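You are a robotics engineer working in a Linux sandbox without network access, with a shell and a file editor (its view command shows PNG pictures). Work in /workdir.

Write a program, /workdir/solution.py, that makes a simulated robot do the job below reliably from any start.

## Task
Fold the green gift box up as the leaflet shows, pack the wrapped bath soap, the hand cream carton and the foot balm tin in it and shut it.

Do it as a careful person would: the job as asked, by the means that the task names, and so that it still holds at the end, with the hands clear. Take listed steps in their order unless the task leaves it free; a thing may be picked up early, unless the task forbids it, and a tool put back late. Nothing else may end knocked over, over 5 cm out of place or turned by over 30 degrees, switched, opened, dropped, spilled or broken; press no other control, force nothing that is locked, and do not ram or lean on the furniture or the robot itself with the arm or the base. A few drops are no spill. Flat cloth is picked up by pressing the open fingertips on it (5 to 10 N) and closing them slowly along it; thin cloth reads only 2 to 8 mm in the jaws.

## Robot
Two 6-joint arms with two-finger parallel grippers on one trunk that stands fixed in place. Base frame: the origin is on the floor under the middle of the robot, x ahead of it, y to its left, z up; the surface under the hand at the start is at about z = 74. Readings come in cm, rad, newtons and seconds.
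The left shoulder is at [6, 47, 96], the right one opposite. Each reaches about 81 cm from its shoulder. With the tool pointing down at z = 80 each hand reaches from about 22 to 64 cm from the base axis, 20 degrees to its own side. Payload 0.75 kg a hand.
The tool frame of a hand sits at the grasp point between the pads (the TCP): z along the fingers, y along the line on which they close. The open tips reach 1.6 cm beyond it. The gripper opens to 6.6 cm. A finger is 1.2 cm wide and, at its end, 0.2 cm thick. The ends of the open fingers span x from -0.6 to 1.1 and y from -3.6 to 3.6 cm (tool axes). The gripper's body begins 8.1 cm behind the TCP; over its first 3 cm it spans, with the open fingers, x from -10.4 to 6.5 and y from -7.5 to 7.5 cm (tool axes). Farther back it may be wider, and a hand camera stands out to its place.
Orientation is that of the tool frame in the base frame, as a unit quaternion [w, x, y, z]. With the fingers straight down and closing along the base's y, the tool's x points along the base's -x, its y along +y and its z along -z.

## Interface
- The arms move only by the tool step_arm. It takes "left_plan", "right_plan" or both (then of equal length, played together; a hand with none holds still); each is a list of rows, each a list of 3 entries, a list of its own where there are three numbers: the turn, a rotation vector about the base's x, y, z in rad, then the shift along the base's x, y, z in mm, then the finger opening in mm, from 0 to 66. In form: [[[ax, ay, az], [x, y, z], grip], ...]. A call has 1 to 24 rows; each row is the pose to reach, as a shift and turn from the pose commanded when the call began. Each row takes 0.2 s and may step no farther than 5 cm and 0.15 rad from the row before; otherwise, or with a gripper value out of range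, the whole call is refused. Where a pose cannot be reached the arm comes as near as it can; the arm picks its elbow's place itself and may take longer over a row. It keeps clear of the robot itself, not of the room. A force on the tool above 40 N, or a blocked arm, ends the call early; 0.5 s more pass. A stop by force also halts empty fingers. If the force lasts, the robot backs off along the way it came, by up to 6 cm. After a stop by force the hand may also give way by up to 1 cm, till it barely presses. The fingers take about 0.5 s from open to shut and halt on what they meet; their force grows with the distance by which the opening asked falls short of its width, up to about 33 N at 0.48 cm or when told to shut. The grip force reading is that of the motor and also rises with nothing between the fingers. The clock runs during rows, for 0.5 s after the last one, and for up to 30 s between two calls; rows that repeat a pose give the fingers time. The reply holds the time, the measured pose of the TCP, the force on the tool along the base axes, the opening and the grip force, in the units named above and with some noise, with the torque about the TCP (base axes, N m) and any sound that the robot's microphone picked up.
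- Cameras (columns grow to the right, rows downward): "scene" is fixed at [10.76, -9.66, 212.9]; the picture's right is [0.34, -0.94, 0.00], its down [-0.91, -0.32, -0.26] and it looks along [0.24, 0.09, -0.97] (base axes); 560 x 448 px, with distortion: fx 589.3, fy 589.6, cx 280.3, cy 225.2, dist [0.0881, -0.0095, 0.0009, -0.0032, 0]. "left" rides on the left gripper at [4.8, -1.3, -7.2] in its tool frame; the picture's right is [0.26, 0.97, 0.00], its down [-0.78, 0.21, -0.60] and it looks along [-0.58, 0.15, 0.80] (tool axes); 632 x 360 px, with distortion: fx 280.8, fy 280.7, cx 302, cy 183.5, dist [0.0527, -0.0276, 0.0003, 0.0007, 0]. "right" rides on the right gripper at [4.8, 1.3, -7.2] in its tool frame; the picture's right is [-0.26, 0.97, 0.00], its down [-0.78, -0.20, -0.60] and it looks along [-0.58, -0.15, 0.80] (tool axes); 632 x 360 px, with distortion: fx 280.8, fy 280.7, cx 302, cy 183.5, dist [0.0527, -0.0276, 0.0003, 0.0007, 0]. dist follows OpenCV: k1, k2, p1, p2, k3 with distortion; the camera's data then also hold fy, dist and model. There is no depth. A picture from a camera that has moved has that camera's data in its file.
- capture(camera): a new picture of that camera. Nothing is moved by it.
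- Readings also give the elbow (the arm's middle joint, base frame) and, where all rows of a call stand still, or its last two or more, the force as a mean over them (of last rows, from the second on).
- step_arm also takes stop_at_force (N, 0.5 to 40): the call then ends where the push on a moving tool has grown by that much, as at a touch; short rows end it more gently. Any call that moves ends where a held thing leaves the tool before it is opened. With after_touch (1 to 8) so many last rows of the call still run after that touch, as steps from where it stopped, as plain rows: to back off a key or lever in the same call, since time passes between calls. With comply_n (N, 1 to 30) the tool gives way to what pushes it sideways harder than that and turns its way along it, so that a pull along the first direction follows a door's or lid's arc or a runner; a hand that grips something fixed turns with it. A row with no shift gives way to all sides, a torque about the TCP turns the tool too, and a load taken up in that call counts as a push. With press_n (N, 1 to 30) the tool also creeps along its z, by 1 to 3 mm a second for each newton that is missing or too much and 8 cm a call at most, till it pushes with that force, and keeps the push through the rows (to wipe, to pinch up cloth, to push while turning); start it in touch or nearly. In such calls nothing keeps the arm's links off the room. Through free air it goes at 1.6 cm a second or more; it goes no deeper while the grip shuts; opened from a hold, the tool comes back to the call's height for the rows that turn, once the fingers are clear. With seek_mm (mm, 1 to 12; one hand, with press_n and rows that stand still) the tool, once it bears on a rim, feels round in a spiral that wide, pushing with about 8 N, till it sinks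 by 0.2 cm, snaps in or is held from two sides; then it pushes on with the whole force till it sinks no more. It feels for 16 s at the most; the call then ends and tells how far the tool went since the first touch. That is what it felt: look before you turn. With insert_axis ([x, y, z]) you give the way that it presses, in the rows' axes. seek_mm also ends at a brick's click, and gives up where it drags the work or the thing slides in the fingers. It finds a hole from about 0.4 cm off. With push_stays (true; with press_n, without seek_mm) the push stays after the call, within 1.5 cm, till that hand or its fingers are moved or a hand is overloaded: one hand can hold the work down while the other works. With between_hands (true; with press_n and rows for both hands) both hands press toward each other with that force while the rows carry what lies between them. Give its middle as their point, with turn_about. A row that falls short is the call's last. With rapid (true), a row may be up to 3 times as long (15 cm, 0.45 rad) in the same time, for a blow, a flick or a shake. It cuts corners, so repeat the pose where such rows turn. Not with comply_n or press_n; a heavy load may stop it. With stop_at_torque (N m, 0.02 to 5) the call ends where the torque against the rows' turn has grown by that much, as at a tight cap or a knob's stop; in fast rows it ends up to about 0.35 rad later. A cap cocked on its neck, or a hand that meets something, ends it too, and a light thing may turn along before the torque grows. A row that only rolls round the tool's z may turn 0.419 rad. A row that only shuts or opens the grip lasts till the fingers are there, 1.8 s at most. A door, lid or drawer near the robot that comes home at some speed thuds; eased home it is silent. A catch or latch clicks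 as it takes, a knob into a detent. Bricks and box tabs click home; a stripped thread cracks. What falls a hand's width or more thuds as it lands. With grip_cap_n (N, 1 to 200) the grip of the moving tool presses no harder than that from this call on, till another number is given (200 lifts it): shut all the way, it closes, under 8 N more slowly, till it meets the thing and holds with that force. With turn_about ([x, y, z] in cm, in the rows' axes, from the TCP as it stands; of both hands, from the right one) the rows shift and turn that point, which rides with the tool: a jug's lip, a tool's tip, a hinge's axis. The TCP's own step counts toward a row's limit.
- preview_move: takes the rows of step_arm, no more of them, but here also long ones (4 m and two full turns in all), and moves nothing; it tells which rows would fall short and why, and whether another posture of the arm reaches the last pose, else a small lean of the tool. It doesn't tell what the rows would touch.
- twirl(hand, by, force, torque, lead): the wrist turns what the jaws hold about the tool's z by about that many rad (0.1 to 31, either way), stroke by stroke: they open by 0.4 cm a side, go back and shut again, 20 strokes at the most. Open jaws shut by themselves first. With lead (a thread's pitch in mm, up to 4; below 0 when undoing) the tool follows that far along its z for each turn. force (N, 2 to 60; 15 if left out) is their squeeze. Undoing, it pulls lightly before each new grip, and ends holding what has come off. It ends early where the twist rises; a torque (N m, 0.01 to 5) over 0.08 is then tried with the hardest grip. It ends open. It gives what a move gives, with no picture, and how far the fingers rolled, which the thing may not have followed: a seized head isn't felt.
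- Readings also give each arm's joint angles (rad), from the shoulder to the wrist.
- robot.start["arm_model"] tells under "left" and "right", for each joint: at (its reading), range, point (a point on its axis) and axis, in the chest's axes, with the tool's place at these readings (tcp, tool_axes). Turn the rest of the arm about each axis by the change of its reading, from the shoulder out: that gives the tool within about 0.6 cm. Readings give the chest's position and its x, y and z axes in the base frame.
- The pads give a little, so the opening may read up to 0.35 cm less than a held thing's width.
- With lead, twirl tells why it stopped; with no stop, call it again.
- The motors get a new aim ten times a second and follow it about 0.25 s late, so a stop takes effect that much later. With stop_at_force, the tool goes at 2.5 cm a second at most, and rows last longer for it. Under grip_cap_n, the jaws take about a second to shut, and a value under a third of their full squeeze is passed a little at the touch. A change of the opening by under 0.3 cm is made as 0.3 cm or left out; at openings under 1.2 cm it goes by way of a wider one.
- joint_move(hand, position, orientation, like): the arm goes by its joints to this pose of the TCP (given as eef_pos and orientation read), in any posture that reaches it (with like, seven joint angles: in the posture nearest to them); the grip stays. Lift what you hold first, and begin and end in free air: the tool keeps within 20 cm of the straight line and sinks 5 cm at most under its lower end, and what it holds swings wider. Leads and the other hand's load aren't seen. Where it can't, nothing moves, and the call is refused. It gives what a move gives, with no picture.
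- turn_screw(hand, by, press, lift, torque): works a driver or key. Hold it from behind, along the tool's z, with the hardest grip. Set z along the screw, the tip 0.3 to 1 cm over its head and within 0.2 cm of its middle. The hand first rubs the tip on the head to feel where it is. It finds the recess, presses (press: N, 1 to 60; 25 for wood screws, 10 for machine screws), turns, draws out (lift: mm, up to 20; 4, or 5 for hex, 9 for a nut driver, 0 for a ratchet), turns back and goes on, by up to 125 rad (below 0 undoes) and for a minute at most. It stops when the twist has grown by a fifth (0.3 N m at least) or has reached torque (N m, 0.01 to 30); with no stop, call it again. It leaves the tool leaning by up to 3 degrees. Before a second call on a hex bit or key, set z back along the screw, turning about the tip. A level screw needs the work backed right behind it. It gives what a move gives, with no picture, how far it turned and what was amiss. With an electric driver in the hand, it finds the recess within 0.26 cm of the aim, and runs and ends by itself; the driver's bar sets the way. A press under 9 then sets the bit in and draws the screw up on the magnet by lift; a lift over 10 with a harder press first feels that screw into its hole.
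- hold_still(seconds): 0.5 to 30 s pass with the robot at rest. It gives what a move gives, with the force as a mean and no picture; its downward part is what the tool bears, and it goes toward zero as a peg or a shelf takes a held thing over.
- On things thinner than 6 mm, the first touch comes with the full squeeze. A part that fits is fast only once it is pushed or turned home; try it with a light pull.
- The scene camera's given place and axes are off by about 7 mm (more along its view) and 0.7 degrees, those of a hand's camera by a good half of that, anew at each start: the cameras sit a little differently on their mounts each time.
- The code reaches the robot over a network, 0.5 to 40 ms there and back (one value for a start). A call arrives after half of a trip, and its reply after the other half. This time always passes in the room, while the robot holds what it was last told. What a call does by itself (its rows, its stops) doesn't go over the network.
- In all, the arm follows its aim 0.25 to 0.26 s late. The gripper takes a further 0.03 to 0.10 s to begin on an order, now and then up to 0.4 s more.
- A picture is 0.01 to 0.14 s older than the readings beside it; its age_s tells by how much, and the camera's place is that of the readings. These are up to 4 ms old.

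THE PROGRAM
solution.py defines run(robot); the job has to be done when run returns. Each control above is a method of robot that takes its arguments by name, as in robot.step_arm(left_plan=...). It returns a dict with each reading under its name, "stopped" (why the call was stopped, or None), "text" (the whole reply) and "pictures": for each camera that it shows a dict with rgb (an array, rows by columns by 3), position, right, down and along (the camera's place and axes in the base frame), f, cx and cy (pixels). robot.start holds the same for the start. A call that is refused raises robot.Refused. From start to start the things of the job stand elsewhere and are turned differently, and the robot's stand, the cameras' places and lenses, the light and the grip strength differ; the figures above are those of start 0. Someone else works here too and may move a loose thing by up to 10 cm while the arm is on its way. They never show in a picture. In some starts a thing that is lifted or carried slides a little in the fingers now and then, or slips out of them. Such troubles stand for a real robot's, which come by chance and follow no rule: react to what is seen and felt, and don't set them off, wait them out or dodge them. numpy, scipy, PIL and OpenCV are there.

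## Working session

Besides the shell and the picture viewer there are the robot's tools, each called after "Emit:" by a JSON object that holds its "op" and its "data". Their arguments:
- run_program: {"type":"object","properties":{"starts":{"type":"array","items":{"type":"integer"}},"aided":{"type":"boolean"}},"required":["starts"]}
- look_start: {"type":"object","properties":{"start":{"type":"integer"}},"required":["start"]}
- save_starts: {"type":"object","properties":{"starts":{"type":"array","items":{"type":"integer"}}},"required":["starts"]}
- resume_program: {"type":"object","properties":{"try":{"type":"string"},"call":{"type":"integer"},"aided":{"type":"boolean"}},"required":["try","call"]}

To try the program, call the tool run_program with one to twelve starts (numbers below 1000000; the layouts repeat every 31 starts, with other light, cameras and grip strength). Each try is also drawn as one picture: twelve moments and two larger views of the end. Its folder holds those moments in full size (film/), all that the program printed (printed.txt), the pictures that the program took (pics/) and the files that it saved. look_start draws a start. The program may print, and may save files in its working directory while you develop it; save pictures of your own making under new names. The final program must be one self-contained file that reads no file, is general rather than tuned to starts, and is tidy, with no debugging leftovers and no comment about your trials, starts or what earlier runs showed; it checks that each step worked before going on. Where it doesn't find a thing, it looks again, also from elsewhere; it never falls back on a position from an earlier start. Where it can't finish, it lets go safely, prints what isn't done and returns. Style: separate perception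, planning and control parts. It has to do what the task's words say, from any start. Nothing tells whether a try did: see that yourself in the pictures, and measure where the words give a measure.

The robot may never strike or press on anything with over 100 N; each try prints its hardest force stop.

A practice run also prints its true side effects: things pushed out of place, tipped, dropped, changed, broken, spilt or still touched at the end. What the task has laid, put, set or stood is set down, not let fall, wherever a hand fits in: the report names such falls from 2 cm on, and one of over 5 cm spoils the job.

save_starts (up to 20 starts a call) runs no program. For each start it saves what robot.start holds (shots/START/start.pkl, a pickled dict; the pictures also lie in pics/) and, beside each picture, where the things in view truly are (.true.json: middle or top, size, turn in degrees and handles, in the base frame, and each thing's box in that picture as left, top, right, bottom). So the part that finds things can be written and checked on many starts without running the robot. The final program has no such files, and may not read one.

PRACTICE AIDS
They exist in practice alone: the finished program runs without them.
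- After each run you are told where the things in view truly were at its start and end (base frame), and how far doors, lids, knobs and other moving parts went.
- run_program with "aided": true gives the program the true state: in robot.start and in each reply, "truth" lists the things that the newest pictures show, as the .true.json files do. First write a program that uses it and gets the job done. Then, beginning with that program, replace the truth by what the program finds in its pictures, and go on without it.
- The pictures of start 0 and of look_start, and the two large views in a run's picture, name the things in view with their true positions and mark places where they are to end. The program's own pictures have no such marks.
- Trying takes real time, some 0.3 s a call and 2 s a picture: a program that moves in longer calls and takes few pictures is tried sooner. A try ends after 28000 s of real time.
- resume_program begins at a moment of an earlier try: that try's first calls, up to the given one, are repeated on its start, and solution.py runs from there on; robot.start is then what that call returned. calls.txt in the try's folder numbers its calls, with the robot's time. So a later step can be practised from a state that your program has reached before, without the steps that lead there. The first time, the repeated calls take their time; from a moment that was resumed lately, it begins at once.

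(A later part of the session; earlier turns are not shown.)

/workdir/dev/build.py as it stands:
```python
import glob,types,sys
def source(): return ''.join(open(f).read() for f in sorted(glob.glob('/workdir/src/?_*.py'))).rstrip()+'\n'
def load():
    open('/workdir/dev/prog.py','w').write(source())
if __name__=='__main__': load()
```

```bash
cd /workdir; cat src/g_job.py
```

```text
# ---------------------------------------------------------------- the job

Crease = namedtuple('Crease', 'least aim peak limit')
CREASES = {'side': Crease(79.5, 85, 139, 140), 'wing': Crease(84, 89, 156, 168), 'flap': Crease(64, 73, 130, 150)}
EARS = ('right back ear', 'left back ear', 'right front ear', 'left front ear')
EAR_LEAST = (87, 87, 83, 83)
FRONT_HINGES = {'front wall': (0, 100), 'wall top': (0, 110), 'inner wall': (0, 115)}
LID_HINGES = {'back wall': (0, 100), 'lid': (-5, 100)}
LATCHED = {'front wall': 90, 'wall top': 83, 'inner wall': 97}
WALL_TOP = (0, -8.35, 5.6)
FRONT_WORK = [(Front,), (Seat,), (Pin, 'left', (0, 3, CARD))]
RAISING_WORK = [(LidLift,), (LidPush,), (Pin, 'right', (0, 0, CARD))]
SHUTTING_WORK = [(LidPush,), (Tuck,)]


def ear_work(name):
    return [(Ear, name), (Pin, 'left', (0, 8, CARD)) if 'front' in name else (Pin, 'right', (0, -8, CARD))]


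class Job(Worker):
    """The steps of the job.  Each starts from what it finds, so it can be tried again."""

    def survey(self, pictures):
        """Find the leaflet, the table and the blank, roughly."""
        room = self.room
        for again in (False, True):
            room.leaflet = None
            views = [self.view(camera, None if again else pictures[camera]) for camera in ('scene', *HANDS)]
            room.leaflet = find_leaflet(views) or Leaflet(300, 0, 0)
            for view in views:
                view.hide(room.leaflet)
            found = search_box(views, Box(40, 10), range(-180, 180, 5))
            room.box, wrong = track_box(views[:1], found, {}, 2)
            room.table = Tabletop(views[0])
            if wrong < 0.1:
                return
            self.park(*HANDS)
        raise Trouble('the flat box is nowhere to be seen')

    def calibrate(self):
        """Measure the arms' and cameras' errors against the flat blank, and note where all things are."""
        room, shots = self.room, []
        self.look(drift=2)
        for hand in HANDS:
            self.park(OTHER[hand])
            for way in lookouts(room, hand, self.box.at(0, 2 - 6 * MIRROR[hand])):
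                self.travel(hand, way, hold=2)
                picture = self.hands.capture(hand)
                shots.append((hand, self.hands[hand].q, picture))
        self.park('right')
        if self.look(drift=2) > 1.2:
            raise Setback('the box has been moved')
        picture = self.hands.capture('scene')
        room.box, room.offsets = self.eyes.calibrate(shots, self.view('scene', picture), self.box, room.leaflet)
        for hand in HANDS:
            self.hands[hand].correct(room.offsets[hand], np.zeros(6))
        views = [self.eyes.scene_view(picture)]
        views += [self.eyes.hand_view(hand, picture, q + room.offsets[hand], 66) for hand, q, picture in shots]
        room.leaflet, room.table = find_leaflet(views[:1] + views[1::3]) or room.leaflet, Tabletop(views[0])
        for view in views:
            view.hide(room.leaflet)
        self.seek_goods(self.spot_goods(views[:1] + views[:0:-1], GOOD_SIZES))

    def bend(self, name, later):
        """Work a panel's crease till the panel stays up by itself."""
        crease, plan, angles = CREASES[name.split()[-1]], None, []
        peak, hinges = crease.peak, {name: (-3, 125), **{ear: (-27, 7) for ear in EARS if PANELS[ear].parent == name}}
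        for _ in range(12):
            if self.box.angles[name] >= crease.least:
                return
            if plan is None or self.room.rate(plan) < 0.3:
                self.make_ready([[(Bend, name)], *later])
                plan = self.choose(Bend.options(self.box, name))
                self.park(OTHER[plan.hand])
                plan = self.approach(plan, lambda plan: plan.keys[0], hinges)
            angles.append(self.box.angles[name])
            reached = self.bend_once(plan, peak, (-2.5, -2, -3.2)[(len(angles) - 1) % 3])
            self.look(plan.hand, hinges=hinges, drift=1.5)
            plan = plan.again(self.box)
            if reached >= peak:
                peak = min(peak + 1.3 * max(crease.aim - self.box.angles[name], 0), crease.limit)
        raise Trouble(f'the {name} does not stay up')

    def bend_once(self, plan, peak, level):
        """One stroke on a crease, towards `peak` if the panel stands high enough; returns the angle aimed at."""
        hands, hand, arm = self.hands, plan.hand, self.hands[plan.hand]
        rest, width, tilt = max(self.box.angles[plan.name], 0), plan.width, plan.TILT
        first = level if rest < 10 else -1.
        edge = width * cos(rest) + CARD / 2 * sin(rest)
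        spot = plan.crease - min(6.1 - edge, 0.8 * width) * plan.out
        hands.go(hand, plan.way(spot + 6 * UP, first, 66), hold=0)
        tip = hands.touch(hand, plan.way(spot, first, 66), grip_cap_n=15)
        if abs(tip[2] - spot[2]) > 0.9:
            raise Setback(f'the finger did not come down beside the {plan.name}')
        gap = 10 * ((plan.crease - tip) @ plan.out + edge)
        hands.go(hand, plan.way(tip, first, 66, -22 * UP),
                 *[plan.way(tip, first, g, opening=max(g, gap)) for g in (*np.arange(62, gap - 8, -4.), gap - 9)],
                 hold=3, force_rate=8)

        tip, back = arm.at(fingertip(-plan.sign, arm.gap)), arm.gap / 10 + 0.08 - edge
        height, ways = width * sin(rest), []
        for angle in np.linspace(first, tilt, 14)[1:]:
            slope = np.degrees(np.arcsin(np.clip((height + back * sin(angle)) / width, -1, sin(max(62, rest)))))
            gap = 10 * (back * cos(angle) + width * cos(slope) + CARD / 2 * sin(slope))
            ways.append(plan.way(tip, angle, gap - np.interp(slope, [25, 45, 62], [12, 8, 0]), opening=gap))
        aimed = tilt + slope
        if slope > 52:
            aimed = min(peak, tilt + 90 + 30 * (back > 0.62 * width))
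            reach = back * cos(tilt) + width * cos(aimed - tilt)
            if aimed > tilt + 90:
                reach = back * sin(180 - aimed) / sin(180 - aimed + tilt)
            last = 10 * (reach + CARD / 2)
            ways += [plan.way(tip, tilt, g) for g in (*np.arange(gap - 3.5, last + 3, -3.5), last)]
        hands.go(hand, *ways, hold=8, grip_cap_n=15 if rest < 46 else 25)

        gaps, tip = np.linspace(min(arm.gap + 4, 65), 66, 8), arm.at(fingertip(-plan.sign, arm.gap))
        hands.go(hand, *[plan.way(tip, angle, g, -12 * UP)
                         for g, angle in zip(gaps, np.interp(range(8), [0, 3, 7], [tilt, tilt - 8, 5]))],
                 Way(force=ZERO), plan.way(tip + UP, 5, 66), plan.way(tip + 8 * UP, 0, 66), force_rate=7)
        return aimed

    def fold_ear(self, name, later, least):
        hinges, peak = {name: (-30, 125)}, Ear.PEAK
        for _ in range(4):
            if self.box.angles[name] >= least:
                return
            self.make_ready([ear_work(name), *later])
            plan = self.choose(Ear.options(self.box, name))
            self.unpin(plan.hand)
            flat = self.box.angles['front wall' if 'back' in name else 'back wall'] < 15
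            self.pin(plan, [(0, -y * plan.corner[1], CARD) for y in (11.5, 4, 1)] if flat else [WALL_TOP])
            plan = self.approach(plan.again(self.box),
                                 lambda plan: plan.way(self.box.angles[name], 30).shifted(6 * UP), hinges)
            rest = self.box.angles[name]
            side = PANELS[name].parent
            splay = (self.box.on(side, PANELS[name].crease + 2 * PANELS[side].outward)
                     - self.box.folded({side: 90}).on(side, PANELS[name].crease + 2 * PANELS[side].outward))
            self.pinch(plan.hand, plan.way(rest, 30).shifted(splay * FLAT))
            self.hands.go(plan.hand, *[plan.way(angle, 0) for angle in (*np.arange(rest, peak, 6.3), peak)], hold=10)
            self.hands.go(plan.hand, *[plan.way(angle, 0) for angle in np.linspace(peak, 90, 12)],
                          Way(gap=30), plan.way(90, 50).shifted(6 * UP))
            self.look(plan.hand, hinges={**hinges, side: (self.box.angles[side], self.box.angles[side] + 1)})
            peak = Ear.PEAK + 5
        raise Trouble(f'the {name} does not stay in')

    def fold_front(self, later):
        self.make_ready([FRONT_WORK, *later])
        plan = self.choose(Front.options(self.box))
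        self.unpin('right')
        self.pin(plan, [(0, y, CARD) for y in (2, 3.5, 5, 11.5)])
        for _ in range(5):
            plan = self.approach(plan.again(self.box), lambda plan: plan.keys[0], FRONT_HINGES)
            if sum(self.box.angles[name] for name in FRONT_HINGES) > 42:
                self.roll_front(plan)
                return self.latch_front(plan)
            self.crease_front(plan)
        raise Trouble('the front wall does not come up')

    def crease_front(self, plan):
        """Lift the inner wall by its edge, take it, and bend the three creases by it."""
        hands, arm = self.hands, self.hands['right']
        hands.go('right', plan.way(-22, 4, 20, 66), hold=0)
        low = hands.touch('right', plan.way(-20.6, 0, 20, 66))[2] - TABLE
        hands.go('right', plan.way(-19.55, low, 20, 66, (8, 2)), speed=0.4, force_rate=2)
        ways = []
        for angle in (*np.arange(2, 26, 2.5), *range(27, 59, 3)):
            y, z = -14.3 - 5.3 * cos(angle), 5.3 * sin(angle)
            ways.append(plan.way(y, z + low, 20, 66, 9 * unit([-8.65 - y, 0.7 * z])))
        hands.go('right', *ways, hold=5)
        hands.go('right', Way(force=ZERO), plan.way(-21, 3 + low, 20, 66), plan.way(-21.5, 1.5 + low, 42, 45),
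                 plan.way(-20.5, 0.2 + low, 42, 45))
        hands.settle('right')
        hands.go('right', plan.way(-18.6, 0.25 + low, 42, 45), plan.way(-17.1, 3 + low, 42, 45, (2, -4)), speed=0.6)
        hands.go('right', *[plan.way(-17.1, 3.2 + low, 42, gap, opening=gap + 2) for gap in (36, 27, 18, 9, 0)],
                 hold=3, grip_cap_n=200)

        def holding(wall, bent, *push):
            spot = self.box.to_local(self.box.folded({'front wall': wall, 'wall top': bent / 2, 'inner wall': bent / 2})
                                     .on('inner wall', (0, -18.23, 0)))
            return plan.way(spot[1], spot[2] + low, np.clip(90 - wall - bent, -20, 42), 0, push)

        if arm.gap > 1.2:
            keys = [(15, 30, 2, -3), (8, 60, 6, 2), (3, 90, 8, 3), (0, 100, 10, 3)]
            hands.go('right', *[holding(*key) for key in between(keys, 7)], hold=10)
            keys = [(0, 88, 0, 0), (25, 75, 2, -5), (55, 58, 4, -5), (55, 58, 4, -5), (25, 75, 0, 0)]
            hands.go('right', *[holding(*key) for key in between(keys, 7)])
        hands.go('right', Way(gap=40, force=ZERO), Way(arm.goal.p - 4 * arm.goal.R[:, 2]), plan.keys[0])

    def roll_front(self, plan):
        """Push the front wall up with one finger while the other brings the inner wall down, and pinch both."""
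        hands, arm = self.hands, self.hands['right']
        hands.go('right', plan.rolling(-21.5, 7, 48, 20), plan.rolling(-20.5, 2.6, 56, 20),
                 plan.rolling(-18.5, 2.1, 56, 20), *[plan.rolling(-18.5, 2.1, 56, gap) for gap in (29, 38, 48)])
        hands.settle('right')
        keys = [(-18.5, 2.1, 56, 48, 0, 0), (-14.5, 2.1, 56, 48, 2, 0), (-11.6, 3.1, 56, 48, 5, -2),
                (-9.1, 4.3, 52, 52, 9, 0), (-9.1, 3.9, 30, 48, 7, 4), (-9.05, 3.4, 15, 41, 4, 9),
                (-9, 2.7, 5, 27, 4, 6), (-9, 2.3, -5, 12, 4, 2)]
        hands.go('right', *[plan.rolling(*key[:4], key[4:]) for key in between(keys, 6)], grip_cap_n=200)
        for tilt in (-12, 0):
            hands.go('right', plan.rolling(-8.85 + arm.gap / 20, 2.3, tilt, 0, (2, 0)), hold=3)
        if not 5 < arm.gap < 13:
            raise Setback('the inner wall did not come down')

    def latch_front(self, plan):
        """Press on the wall top and stroke the pinched walls downward till the tabs click."""
        hands = self.hands
        self.room.box = self.box.folded(LATCHED)
        self.unpin('left')
        seat = self.choose(Seat.options(self.box))
        hands.heard = ''
        hands.go('right', Way(force=-UP))
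        high = hands['right'].goal
        for shift in (0, -0.4, 0.3):
            seat = self.approach(seat, lambda plan: plan.keys[0])
            tip = hands.touch('left', seat.way.shifted(shift * plan.back))
            hands.go('left', Way(tip, force=-25 * UP, point=seat.way.point), hold=2)
            for _ in range(2):
                if 'click' not in hands.heard:
                    hands.go('right', Way(gap=0), hold=3, grip_cap_n=15)
                    hands.go('right', Way(high.p - UP, force=-20 * UP), speed=0.3, force_rate=4, hold=2)
                    hands.go('right', Way(gap=15, force=ZERO), high._replace(gap=15), force_rate=10, grip_cap_n=200)
            hands.lift_off('left', 3 * UP)
            if 'click' in hands.heard:
                break
            hands.go('right', Way(gap=0), hold=3)
        hands.go('left', seat.keys[0], hold=0)
        hands.go('right', Way(gap=60, force=ZERO), hold=2)
        hands.lift_off('right', 9 * UP)
        if 'click' not in hands.heard:
            raise Setback('the tabs did not click')
        self.room.box = self.box.folded({'left front ear': 90, 'right front ear': 90})
        self.look('right')

    def raise_lid(self, later):
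        """Crease the back wall, so that it stands up with the lid."""
        hands, hinges = self.hands, {'back wall': (0, 95), 'lid': (0, 60)}
        for ear in EARS[:2]:
            self.fold_ear(ear, later, 85.5)
        for _ in range(3):
            self.make_ready([RAISING_WORK, *later])
            lift = self.choose(LidLift.options(self.box))
            self.unpin('left')
            self.pin(lift, [(0, 1, CARD), (0, -1, CARD), (0, -3, CARD)])
            lift = self.approach(lift.again(self.box), lambda plan: plan.way(plan.rest, 30).shifted(7 * UP), hinges)
            self.pinch('left', lift.way(lift.rest, 30), 11)
            hands.go('left', *[lift.way(angle, 0, 7) for angle in np.linspace(lift.rest, lift.TOP, 14)], hold=10)
            hands.go('left', *[lift.way(angle, 0, pull) for angle, pull in np.linspace((lift.TOP, 7), (30, 0), 8)],
                     Way(gap=35))
            hands.go('left', Way(hands['left'].goal.p - 6 * hands['left'].goal.R[:, 2]), grip_cap_n=200)
            self.room.box = self.box.folded({'back wall': 30, 'lid': 3})
            self.approach(self.choose(LidPush.options(self.box)), lambda plan: plan.keys[0], hinges)
            if self.box.on('lid', (0, 30.28, 0))[2] > TABLE + 7:
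                return self.unpin('right')
        raise Setback('the lid does not stay up')

    def pack(self, name):
        def targets():
            return [Good(name, *self.box.at(*PACKING[name])[:2], self.box.pose[2] + by) for by in (90, 270)]

        self.park('left')
        self.move_good(name, targets, into_box=True)
        self.packed.add(name)

    def shut(self):
        self.make_ready([SHUTTING_WORK])
        tuck = self.approach(self.choose(Tuck.options(self.box)), lambda plan: plan.keys[0], LID_HINGES)
        if self.box.angles['back wall'] + self.box.angles['lid'] < 155:
            self.tuck_flap(tuck, self.swing_lid(tuck))
        self.press_lid(tuck.again(self.box))
        self.park(*HANDS)
        self.look(hinges={'back wall': (40, 100), 'lid': (30, 105)})
        if self.box.angles['back wall'] + self.box.angles['lid'] < 172:
            raise Setback('the lid has sprung open')

    def swing_lid(self, tuck):
        """While the right hand steadies the box, get the left one under the lid and bring it half way over."""
        hands = self.hands
        tip = hands.touch('right', tuck.way(-8.4, 5.6))
        hands.go('right', Way(tip, force=-15 * UP, point=TIPS))
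        push = self.approach(self.choose(LidPush.options(self.box)), lambda plan: plan.keys[0], LID_HINGES)
        wall, lid = self.box.angles['back wall'], self.box.angles['lid']
        if self.box.on('lid', (0, 30.28, 0))[2] < TABLE + 5:
            raise Setback('the lid lies too low')
        keys = [(wall, lid, 13, 2.6, 55), (50, max(lid, 10), 12, 0.2, 57), (70, max(lid, 12), 8, 0.2, 57),
                (85, max(lid, 15), 5, 0.2, 57), (92, max(lid, 20), 4.3, 0.2, 52), (92, max(lid, 50), 4.3, 0.2, 45)]
        if wall + lid > 55:
            keys[:3] = [(wall, lid, 8, 2, 55)]
        start = push.way(*keys[0])
        hands.go('left', start.shifted(6.5 * push.back + 3.5 * UP), start, speed=2)
        hands.go('left', *[push.way(*key) for key in between(keys, 7)])
        hands.go('left', *[push.straddle(angle, 3 * i) for i, angle in enumerate((50, 52, 54, 55))], hold=2)
        hands.go('right', Way(force=ZERO), tuck.way(-11.5, 7))
        self.room.box = self.box.folded({'back wall': 90, 'lid': 55})
        self.look('right', hinges={'lid': (35, 80), 'lid flap': (50, 100)})
        return push.again(self.box)

    def tuck_flap(self, tuck, push):
        """Bend the flap in with the right hand while the left one lowers the lid."""
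        hands, tuck = self.hands, tuck.again(self.box)
        lid, flap = self.box.angles['lid'], self.box.angles['lid flap']
        hands.go('right', tuck.on_flap(89, lid, flap, 2), tuck.on_flap(89, lid, flap, 0.6))
        hands.settle('right')
        hands.go('right', *[tuck.on_flap(89, lid + 3 * t, flap + (108 - flap) * t, push=9 * t)
                            for t in np.linspace(0, 1, 7)], hold=2)
        angles = np.linspace(lid + 5, 77, 6)
        hands.follow({'right': [tuck.on_flap(89, angle, 106, push=9) for angle in angles for _ in range(3)],
                      'left': [push.straddle(angle, 9) for angle in angles for _ in range(3)]}, speed=0.5, hold=2)
        hands.go('left', push.straddle(80, 12), speed=0.5, hold=2)
        hands.go('right', Way(force=ZERO), tuck.way(-11.5, 7), speed=1)
        self.look('right', hinges={'lid': (55, 100), 'lid flap': (20, 125)})
        if self.box.angles['lid'] < 82:
            raise Setback('the flap did not go in')

    def press_lid(self, tuck):
        hands = self.hands
        hands.go('right', tuck.way(-10, 11.5), tuck.way(-5.5, 11))
        hands.go('right', tuck.way(-5.5, 5.7), tuck.way(-5.5, 5.7)._replace(force=-8 * UP), speed=0.8, hold=2)
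        if not self.parked('left'):
            hands.lift_off('left', 9 * UP, 66)
        hands.lift_off('right', 9 * UP)

    def steps(self, pictures):
        """What is to be done, in words and as calls."""
        def side_order():
            sides = ['left side', 'right side']
            return sorted(sides, key=lambda side: -self.room.rate_work([(Bend, side)], self.box.pose[None])[0])

        lid_parts = ('right lid wing', 'left lid wing', 'lid flap')
        works = ([ear_work(name) for name in EARS] + [FRONT_WORK] + [[(Bend, name)] for name in lid_parts]
                 + [RAISING_WORK, SHUTTING_WORK])
        yield 'find the box', lambda: self.survey(pictures)
        yield 'measure the box and the goods', self.calibrate
        yield 'raise the first side', lambda: self.bend(side_order()[0], [[(Bend, side_order()[1])]])
        yield 'raise the second side', lambda: [self.bend(side, works) for side in side_order()]
        for i, name in enumerate(EARS):
            yield f'fold the {name} in', lambda name=name, i=i: self.fold_ear(name, works[i + 1:], EAR_LEAST[i])
        yield 'roll the front wall over the ears', lambda: self.fold_front(works[5:])
        for i, name in enumerate(lid_parts):
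            yield f'fold the {name}', lambda name=name, i=i: self.bend(name, works[6 + i:])
        yield 'raise the back wall and the lid', lambda: self.raise_lid(works[9:])
        for name in PACKING:
            yield f'pack the {name}', lambda name=name: self.pack(name)
        yield 'shut the lid', self.shut

    def persist(self, step):
        """Do a step, drawing back and looking anew after each setback."""
        self.loose = {}
        for tries in range(6):
            try:
                if tries:
                    self.recover()
                if tries and self.room.goods:
                    self.look(hinges=self.loose, drift=2)
                return step()
            except Setback as setback:
                if tries == 5:
                    raise
                print(f'Trying again: {setback}.')
                self.cramped = isinstance(setback, Cramped)


def between(keys, count):
    """`count` steps from each row of numbers to the next."""
    return np.vstack([np.linspace(a, b, count + 1)[1:] for a, b in zip(keys, keys[1:])])


def run(robot):
    job = Job(robot)
    steps = list(job.steps(robot.start['pictures']))
    for i, (_, step) in enumerate(steps):
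        try:
            job.persist(step)
        except Trouble as trouble:
            print(f'Stopped: {trouble}. Not done: ' + '; '.join(words for words, _ in steps[i:]) + '.')
            try:
                job.recover()
            except Trouble as further:
                print(f'The hands could not be drawn back: {further}.')
            return
    print('The box is folded, packed and shut.')
```

```bash
cd /workdir; python3 dev/build.py; python3 -c "
import pickle,numpy as np
np.set_printoptions(precision=0,suppress=True,linewidth=200)
L=pickle.load(open('tmp/layouts.pkl','rb'))
for k,v in L.items(): print(k,np.array(v[0]),np.array(v[2]),{n[:2]:np.array(p).round().astype(int).tolist() for n,p in v[3].items()})
"; cat tmp/reach.py
```

```text
0 [41.  4. 21.] [72.  3.  4.] {'so': [64, -24, 92], 'ca': [51, -22, 21], 'ti': [45, -30, -66]}
1 [39. 23. 32.] [67. 33. -2.] {'so': [63, -11, 172], 'ca': [32, -20, 122], 'ti': [52, -3, 112]}
2 [ 47.  14. -14.] [72. 20. -1.] {'so': [66, -13, -178], 'ca': [42, -30, -179], 'ti': [49, -15, -153]}
3 [50. 25. 18.] [ 75.  17. -11.] {'so': [47, -24, -108], 'ca': [37, -10, -70], 'ti': [55, -13, 26]}
4 [43. 13. 13.] [68. 18.  1.] {'so': [57, -27, 100], 'ca': [37, -25, -78], 'ti': [58, -15, 105]}
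5 [38.  4. 27.] [64. -2. 10.] {'so': [51, -31, -172], 'ca': [38, -39, 121], 'ti': [41, -24, 101]}
6 [40. 26. 16.] [58. 31.  4.] {'so': [45, -6, 22], 'ca': [28, -1, 148], 'ti': [35, -12, 27]}
7 [28. 20. 26.] [52. 27.  6.] {'so': [26, -14, 9], 'ca': [33, -6, -1], 'ti': [45, -5, -60]}
8 [31. 23.  2.] [53. 28.  0.] {'so': [57, -13, 51], 'ca': [27, -13, 58], 'ti': [37, 0, -174]}
9 [42.  9. -9.] [ 75.   7. -14.] {'so': [58, -27, -98], 'ca': [44, -17, 7], 'ti': [37, -39, -144]}
10 [49. -3. 17.] [64. 23. -3.] {'so': [24, -23, -16], 'ca': [24, -13, -51], 'ti': [36, -26, -175]}
11 [ 44.   5. -17.] [66.  6.  2.] {'so': [31, -34, -1], 'ca': [45, -21, -162], 'ti': [42, -39, -55]}
12 [43. 11. 27.] [67. 14. -1.] {'so': [48, -22, 102], 'ca': [33, -24, -127], 'ti': [40, -37, 114]}
13 [43. 13. 31.] [71. 11.  8.] {'so': [64, -20, 84], 'ca': [46, -30, -151], 'ti': [62, -8, 7]}
14 [ 34.   4. -22.] [59.  8. -2.] {'so': [56, -24, 14], 'ca': [29, -36, -99], 'ti': [24, -27, 179]}
15 [28. 12. 22.] [64. 11. -3.] {'so': [26, -20, 105], 'ca': [34, -15, 97], 'ti': [30, -33, -138]}
16 [ 33.  19. -18.] [65. 16. 11.] {'so': [37, -9, 169], 'ti': [38, -23, -1]}
17 [ 48.   5. -13.] [77. -3. 11.] {'so': [52, -24, 167], 'ca': [39, -25, 16], 'ti': [56, -36, 115]}
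18 [46. 15.  7.] [62. 33.  0.] {'so': [46, -11, -78], 'ca': [46, -26, 90], 'ti': [40, -24, 104]}
19 [48. 10. -2.] [74.  8. 18.] {'so': [58, -23, 72], 'ca': [46, -22, 118], 'ti': [69, -22, 115]}
20 [46. 14. -8.] [63. 28. -2.] {'so': [64, -15, -74], 'ca': [49, -30, -16], 'ti': [29, -12, 117]}
21 [ 34.  19. -37.] [66. 13.  6.] {'so': [46, -12, 84], 'ca': [31, -18, -25], 'ti': [23, -7, -27]}
22 [36. 12. -7.] [ 70.  26. -17.] {'so': [57, -3, 55], 'ca': [31, -14, -154], 'ti': [45, -20, -39]}
23 [44. 15. 22.] [65. 18. 15.] {'so': [51, -11, -85], 'ca': [35, -21, 45], 'ti': [37, -10, -15]}
24 [28. 15. 21.] [53. 26. 15.] {'so': [24, -19, 116], 'ca': [46, -9, -148], 'ti': [39, -22, 111]}
25 [34. 21. 48.] [58. 30. 39.] {'so': [44, -4, -27], 'ca': [56, -21, 92], 'ti': [53, 2, -116]}
26 [44. 16.  0.] [65. 19. -2.] {'so': [49, -17, -152], 'ca': [35, -32, 73], 'ti': [38, -22, 2]}
27 [44. 12.  1.] [ 70.  11. -13.] {'so': [28, -21, 165], 'ca': [38, -14, -174], 'ti': [55, -21, -67]}
28 [36. 16. 23.] [ 62.  28. -12.] {'so': [55, -28, -53], 'ca': [53, -9, 75], 'ti': [38, -24, 46]}
29 [46. 20.  4.] [71. 10.  6.] {'so': [45, -12, -54], 'ca': [52, -28, -94], 'ti': [35, -10, 122]}
30 [44. 22. 11.] [62. 22.  0.] {'so': [54, -9, -16], 'ca': [28, -3, 39], 'ti': [40, -8, 4]}
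import sys,pickle; sys.path.insert(0,'/workdir/dev')
from prog import *
np.set_printoptions(precision=1,suppress=True,linewidth=200)
L=pickle.load(open('/workdir/tmp/layouts.pkl','rb'))
for k,(bp,outl,lf,goods) in L.items():
    room=Room(); room.box=Box(*bp); room.leaflet=Leaflet(*lf); room.table=Tabletop.__new__(Tabletop); room.table.outline=outl
    room.goods={n:Good(n,*p) for n,p in goods.items()}
    for n,g in room.goods.items():
        t=room.transfer(g,[g],0)
        if t is None or t.style[2]>20 or t.hand=='left': print(k,n,g.pose,t and t.style)
```

Emit:
{"op": "run_program", "data": {"starts": [5,12,26], "aided": true}}

```text
start 5: the program ran to its end; ended at 1298 s after 732 calls; force stops 1, the hardest at 41 N; side effects: none; picture: runs/091_start5/film.png
truly, at the start (base frame, cm): green gift box middle [38.0, 3.6, 74.1], turned 27.0 degrees; wrapped bath soap middle [50.9, -31.3, 75.1], turned -172.0 degrees; green gift box inside top [37.9, 3.8, 74.3], turned 27.0 degrees; hand cream carton middle [37.6, -39.4, 75.1], turned 121.0 degrees; foot balm tin middle [40.6, -24.5, 75.1], turned 101.0 degrees; green gift box left side middle [27.0, -1.9, 74.1], turned to 0.0 degrees (shut 90.0, open 0.0); green gift box front wall middle [43.1, -6.5, 74.1], turned to -0.0 degrees (shut 90.0, open 0.0); green gift box left front ear middle [32.0, -12.0, 74.1], turned to -0.0 degrees (shut 90.0, open 0.0); green gift box back wall middle [32.9, 13.7, 74.1], turned to -0.0 degrees (shut 90.0, open 0.0); green gift box wall top middle [44.4, -9.2, 74.1], turned to -0.0 degrees (shut 90.0, open 0.0); green gift box left back ear middle [21.9, 8.1, 74.1], turned to 0.0 degrees (shut 90.0, open 0.0); green gift box right side middle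 [49.0, 9.1, 74.1], turned to -0.0 degrees (shut 90.0, open 0.0); green gift box inner wall middle [45.7, -11.8, 74.1], turned to -0.0 degrees (shut 90.0, open 0.0); green gift box right front ear middle [54.0, -0.9, 74.1], turned to -0.0 degrees (shut 90.0, open 0.0); green gift box right back ear middle [43.9, 19.2, 74.1], turned to 0.0 degrees (shut 90.0, open 0.0); green gift box lid middle [28.1, 23.4, 74.1], turned to -0.0 degrees (shut 90.0, open 0.0)
truly, at the end (base frame, cm): green gift box back wall middle [39.9, 10.7, 76.8], turned to 87.7 degrees (shut 90.0, open 0.0); green gift box wall top middle [36.2, -6.0, 79.5], turned to 85.7 degrees (shut 90.0, open 0.0); green gift box front wall middle [36.1, -6.3, 76.8], turned to 89.5 degrees (shut 90.0, open 0.0); green gift box inner wall middle [36.3, -5.6, 76.9], turned to 93.5 degrees (shut 90.0, open 0.0); green gift box lid flap middle [36.4, -5.2, 76.6], turned to 85.3 degrees (shut 90.0, open 0.0); green gift box left lid wing middle [29.1, 4.6, 77.1], turned to 89.1 degrees (shut 90.0, open 0.0)
truly, parts that move: green gift box left side turns from 90 (shut) to 0 (open) degrees: 0 at the start, 0 to 145.6 on the way, 91.2 at the end; green gift box front wall turns from 90 (shut) to 0 (open) degrees: -0 at the start, -0.1 to 92.1 on the way, 89.5 at the end; green gift box left front ear turns from 90 (shut) to 0 (open) degrees: -0 at the start, -25.3 to 160.1 on the way, 89.6 at the end; green gift box back wall turns from 90 (shut) to 0 (open) degrees: -0 at the start, -2 to 90.5 on the way, 87.7 at the end; green gift box wall top turns from 90 (shut) to 0 (open) degrees: -0 at the start, -0 to 86.9 on the way, 85.7 at the end; green gift box left back ear turns from 90 (shut) to 0 (open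) degrees: 0 at the start, -25.3 to 158.9 on the way, 112.4 at the end; green gift box right side turns from 90 (shut) to 0 (open) degrees: -0 at the start, -0 to 143.4 on the way, 91.4 at the end; green gift box inner wall turns from 90 (shut) to 0 (open) degrees: -0 at the start, -0.1 to 119.9 on the way, 93.5 at the end
16 Trying again: a move was stopped: stopped in row 4 (right hand): the force on the tool passed its limit at 41 
16 Trying again: the flap did not go in.
16 Trying again: the flap did not go in.
16 Trying again: the lid has sprung open.
16 Trying again: the lid has sprung open.
16 FAILED Setback('the lid has sprung open')
#732 [654s] bw=88 fw=90 iw=94 lbe=112 lfe=90 llw=89 ls=91 l=94 lf=85 rbe=90 rfe=90 rlw=90 rs=91 wt=86

start 12: the program ran to its end; ended at 1110 s after 701 calls; force stops 4, the hardest at 40 N; side effects: gb box is still touched; gb box inner is still touched; gb box roll is still touched; picture: runs/091_start12/film.png
truly, at the start (base frame, cm): green gift box middle [43.4, 11.3, 74.1], turned 27.0 degrees; wrapped bath soap middle [48.5, -22.2, 75.1], turned 102.0 degrees; green gift box inside top [43.3, 11.5, 74.3], turned 27.0 degrees; hand cream carton middle [33.1, -23.8, 75.1], turned -127.0 degrees; foot balm tin middle [39.7, -37.0, 75.1], turned 114.0 degrees; green gift box left side middle [32.4, 5.7, 74.1], turned to 0.0 degrees (shut 90.0, open 0.0); green gift box left front ear middle [37.5, -4.3, 74.1], turned to -0.0 degrees (shut 90.0, open 0.0); green gift box left back ear middle [27.3, 15.7, 74.1], turned to 0.0 degrees (shut 90.0, open 0.0); green gift box front wall middle [48.5, 1.2, 74.1], turned to -0.0 degrees (shut 90.0, open 0.0); green gift box wall top middle [49.9, -1.4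, 74.1], turned to -0.0 degrees (shut 90.0, open 0.0); green gift box back wall middle [38.2, 21.4, 74.1], turned to -0.0 degrees (shut 90.0, open 0.0); green gift box inner wall middle [51.2, -4.0, 74.1], turned to -0.0 degrees (shut 90.0, open 0.0); green gift box right side middle [54.3, 16.9, 74.1], turned to 0.0 degrees (shut 90.0, open 0.0); green gift box left lid wing middle [23.1, 26.2, 74.1], turned to 0.0 degrees (shut 90.0, open 0.0); green gift box right front ear middle [59.4, 6.9, 74.1], turned to -0.0 degrees (shut 90.0, open 0.0); green gift box lid middle [33.3, 31.0, 74.1], turned to -0.0 degrees (shut 90.0, open 0.0)
truly, at the end (base frame, cm): green gift box middle [40.0, 0.0, 74.2], turned -9.0 degrees; wrapped bath soap middle [51.2, -38.4, 75.1], turned 1.0 degrees; green gift box inside top [40.0, 0.2, 74.3], turned -9.0 degrees; hand cream carton middle [33.4, -48.3, 75.1], turned -179.0 degrees; foot balm tin middle [51.2, -26.0, 75.1], turned -10.0 degrees; green gift box front wall middle [38.7, -8.5, 76.8], turned to 89.9 degrees (shut 90.0, open 0.0); green gift box inner wall middle [38.8, -7.9, 76.9], turned to 91.9 degrees (shut 90.0, open 0.0); green gift box left front ear middle [32.1, -7.2, 76.8], turned to 89.6 degrees (shut 90.0, open 0.0); green gift box wall top middle [38.7, -8.2, 79.5], turned to 88.6 degrees (shut 90.0, open 0.0); green gift box left side middle [30.4, 1.5, 76.8], turned to 89.2 degrees (shut 90.0, open 0.0); green gift box right side middle [49.6, -1.4, 76.8], turned to 89.2 degrees (shut 90.0, open 0.0); green gift box right back ear middle [48.0, 7.4, 76.8], turned to 86.6 degrees (shut 90.0, open 0.0); green gift box left back ear middle [34.6, 9.4, 76.8], turned to 87.6 degrees (shut 90.0, open 0.0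); green gift box back wall middle [41.7, 11.2, 74.2], turned to -0.0 degrees (shut 90.0, open 0.0); green gift box lid middle [43.4, 21.9, 74.1], turned to 0.0 degrees (shut 90.0, open 0.0); green gift box right lid wing middle [54.5, 20.6, 74.2], turned to 0.4 degrees (shut 90.0, open 0.0)
truly, parts that move: green gift box left side turns from 90 (shut) to 0 (open) degrees: 0 at the start, 0 to 149.8 on the way, 89.2 at the end; green gift box left front ear turns from 90 (shut) to 0 (open) degrees: -0 at the start, -44.5 to 161.4 on the way, 89.6 at the end; green gift box left back ear turns from 90 (shut) to 0 (open) degrees: 0 at the start, -44.5 to 159.1 on the way, 87.6 at the end; green gift box front wall turns from 90 (shut) to 0 (open) degrees: -0 at the start, -0.1 to 90.7 on the way, 89.9 at the end; green gift box wall top turns from 90 (shut) to 0 (open) degrees: -0 at the start, -0.1 to 96.7 on the way, 88.6 at the end; green gift box back wall turns from 90 (shut) to 0 (open) degrees: -0 at the start, -1.2 to 7.4 on the way, -0 at the end; green gift box inner wall turns from 90 (shut) to 0 (open) degrees: -0 at the start, -0.1 to 112.2 on the way, 91.9 at the end; green gift box right side turns from 90 (shut) to 0 (open) degrees: 0 at the start, 0 to 147.4 on the way, 89.2 at the end
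2 Trying again: a move was stopped: stopped in row 7 (left hand): the force on the tool passed its limit at 40 N
8 Trying again: the inner wall did not come down.
8 Trying again: a move was stopped: stopped in row 2 (right hand): the force on the tool passed its limit at 40 
8 Trying again: the tabs did not click.
8 Trying again: the tabs did not click.
8 Trying again: a move was stopped: stopped in row 2 (right hand): the force on the tool passed its limit at 40 
8 FAILED Setback('a move was stopped: stopped in row 2 (right hand): the force on the tool passed its limit at 4
#701 [567s] fw=90 iw=92 lbe=88 lfe=90 ls=89 rbe=87 rfe=90 rs=89 wt=89

start 26: the program ran to its end; ended at 1343 s after 790 calls; force stops 4, the hardest at 44 N; side effects: none; picture: runs/091_start26/film.png
truly, at the start (base frame, cm): green gift box middle [43.5, 16.5, 74.1], turned 0.0 degrees; wrapped bath soap middle [48.9, -17.0, 75.1], turned -152.0 degrees; green gift box inside top [43.5, 16.7, 74.3], turned 0.0 degrees; hand cream carton middle [35.0, -32.4, 75.1], turned 73.0 degrees; foot balm tin middle [38.2, -21.6, 75.1], turned 2.0 degrees; green gift box left front ear middle [31.2, 5.3, 74.1], turned to -0.0 degrees (shut 90.0, open 0.0); green gift box left side middle [31.2, 16.6, 74.1], turned to 0.0 degrees (shut 90.0, open 0.0); green gift box front wall middle [43.5, 5.2, 74.1], turned to -0.0 degrees (shut 90.0, open 0.0); green gift box wall top middle [43.4, 2.2, 74.1], turned to -0.0 degrees (shut 90.0, open 0.0); green gift box inner wall middle [43.4, -0.8, 74.1], turned to -0.0 degrees (shut 90.0, open 0.0); green gift box left back ear middle [31.3, 27.9, 74.1], turned to 0.0 degrees (shut 90.0, open 0.0); green gift box back wall middle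 [43.6, 27.8, 74.1], turned to -0.0 degrees (shut 90.0, open 0.0); green gift box right front ear middle [55.8, 5.1, 74.1], turned to -0.0 degrees (shut 90.0, open 0.0); green gift box right side middle [55.9, 16.4, 74.1], turned to 0.0 degrees (shut 90.0, open 0.0); green gift box right back ear middle [55.9, 27.7, 74.1], turned to 0.0 degrees (shut 90.0, open 0.0); green gift box left lid wing middle [32.5, 39.1, 74.1], turned to 0.0 degrees (shut 90.0, open 0.0)
truly, at the end (base frame, cm): green gift box back wall middle [39.9, 10.8, 76.8], turned to 87.7 degrees (shut 90.0, open 0.0); green gift box wall top middle [36.0, -5.9, 79.5], turned to 89.2 degrees (shut 90.0, open 0.0); green gift box front wall middle [36.0, -6.2, 76.8], turned to 89.5 degrees (shut 90.0, open 0.0); green gift box lid flap middle [36.2, -5.1, 76.7], turned to 85.8 degrees (shut 90.0, open 0.0); green gift box left lid wing middle [29.0, 4.7, 77.1], turned to 90.0 degrees (shut 90.0, open 0.0)
truly, parts that move: green gift box left front ear turns from 90 (shut) to 0 (open) degrees: -0 at the start, -21.6 to 172 on the way, 89.7 at the end; green gift box left side turns from 90 (shut) to 0 (open) degrees: 0 at the start, 0 to 143.6 on the way, 90.9 at the end; green gift box front wall turns from 90 (shut) to 0 (open) degrees: -0 at the start, -0.1 to 118.7 on the way, 89.5 at the end; green gift box wall top turns from 90 (shut) to 0 (open) degrees: -0 at the start, -0.1 to 112 on the way, 89.2 at the end; green gift box inner wall turns from 90 (shut) to 0 (open) degrees: -0 at the start, -0.1 to 111.3 on the way, 90 at the end; green gift box left back ear turns from 90 (shut) to 0 (open) degrees: 0 at the start, -21.6 to 158.3 on the way, 100.5 at the end; green gift box back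 wall turns from 90 (shut) to 0 (open) degrees: -0 at the start, -1 to 90.5 on the way, 87.7 at the end; green gift box right front ear turns from 90 (shut) to 0 (open) degrees: -0 at the start, -36.4 to 172 on the way, 90.7 at the end
3 Trying again: a move was stopped: stopped in row 10 (left hand): the force on the tool passed its limit at 44 
8 Trying again: a move was stopped: stopped in row 6 (right hand): the force on the tool passed its limit at 42 
8 Trying again: a move was stopped: stopped in row 12 (right hand): the force on the tool passed its limit at 40
8 Trying again: a move was stopped: stopped in row 12 (right hand): the force on the tool passed its limit at 40
12 Trying again: the finger did not come down on the box.
12 Trying again: the finger did not come down on the box.
16 Trying again: the flap did not go in.
16 Trying again: the flap did not go in.
#790 [666s] bw=88 fw=90 iw=90 lbe=100 lfe=90 llw=90 ls=91 l=94 lf=86 rbe=90 rfe=91 rlw=88 rs=90 wt=89
```

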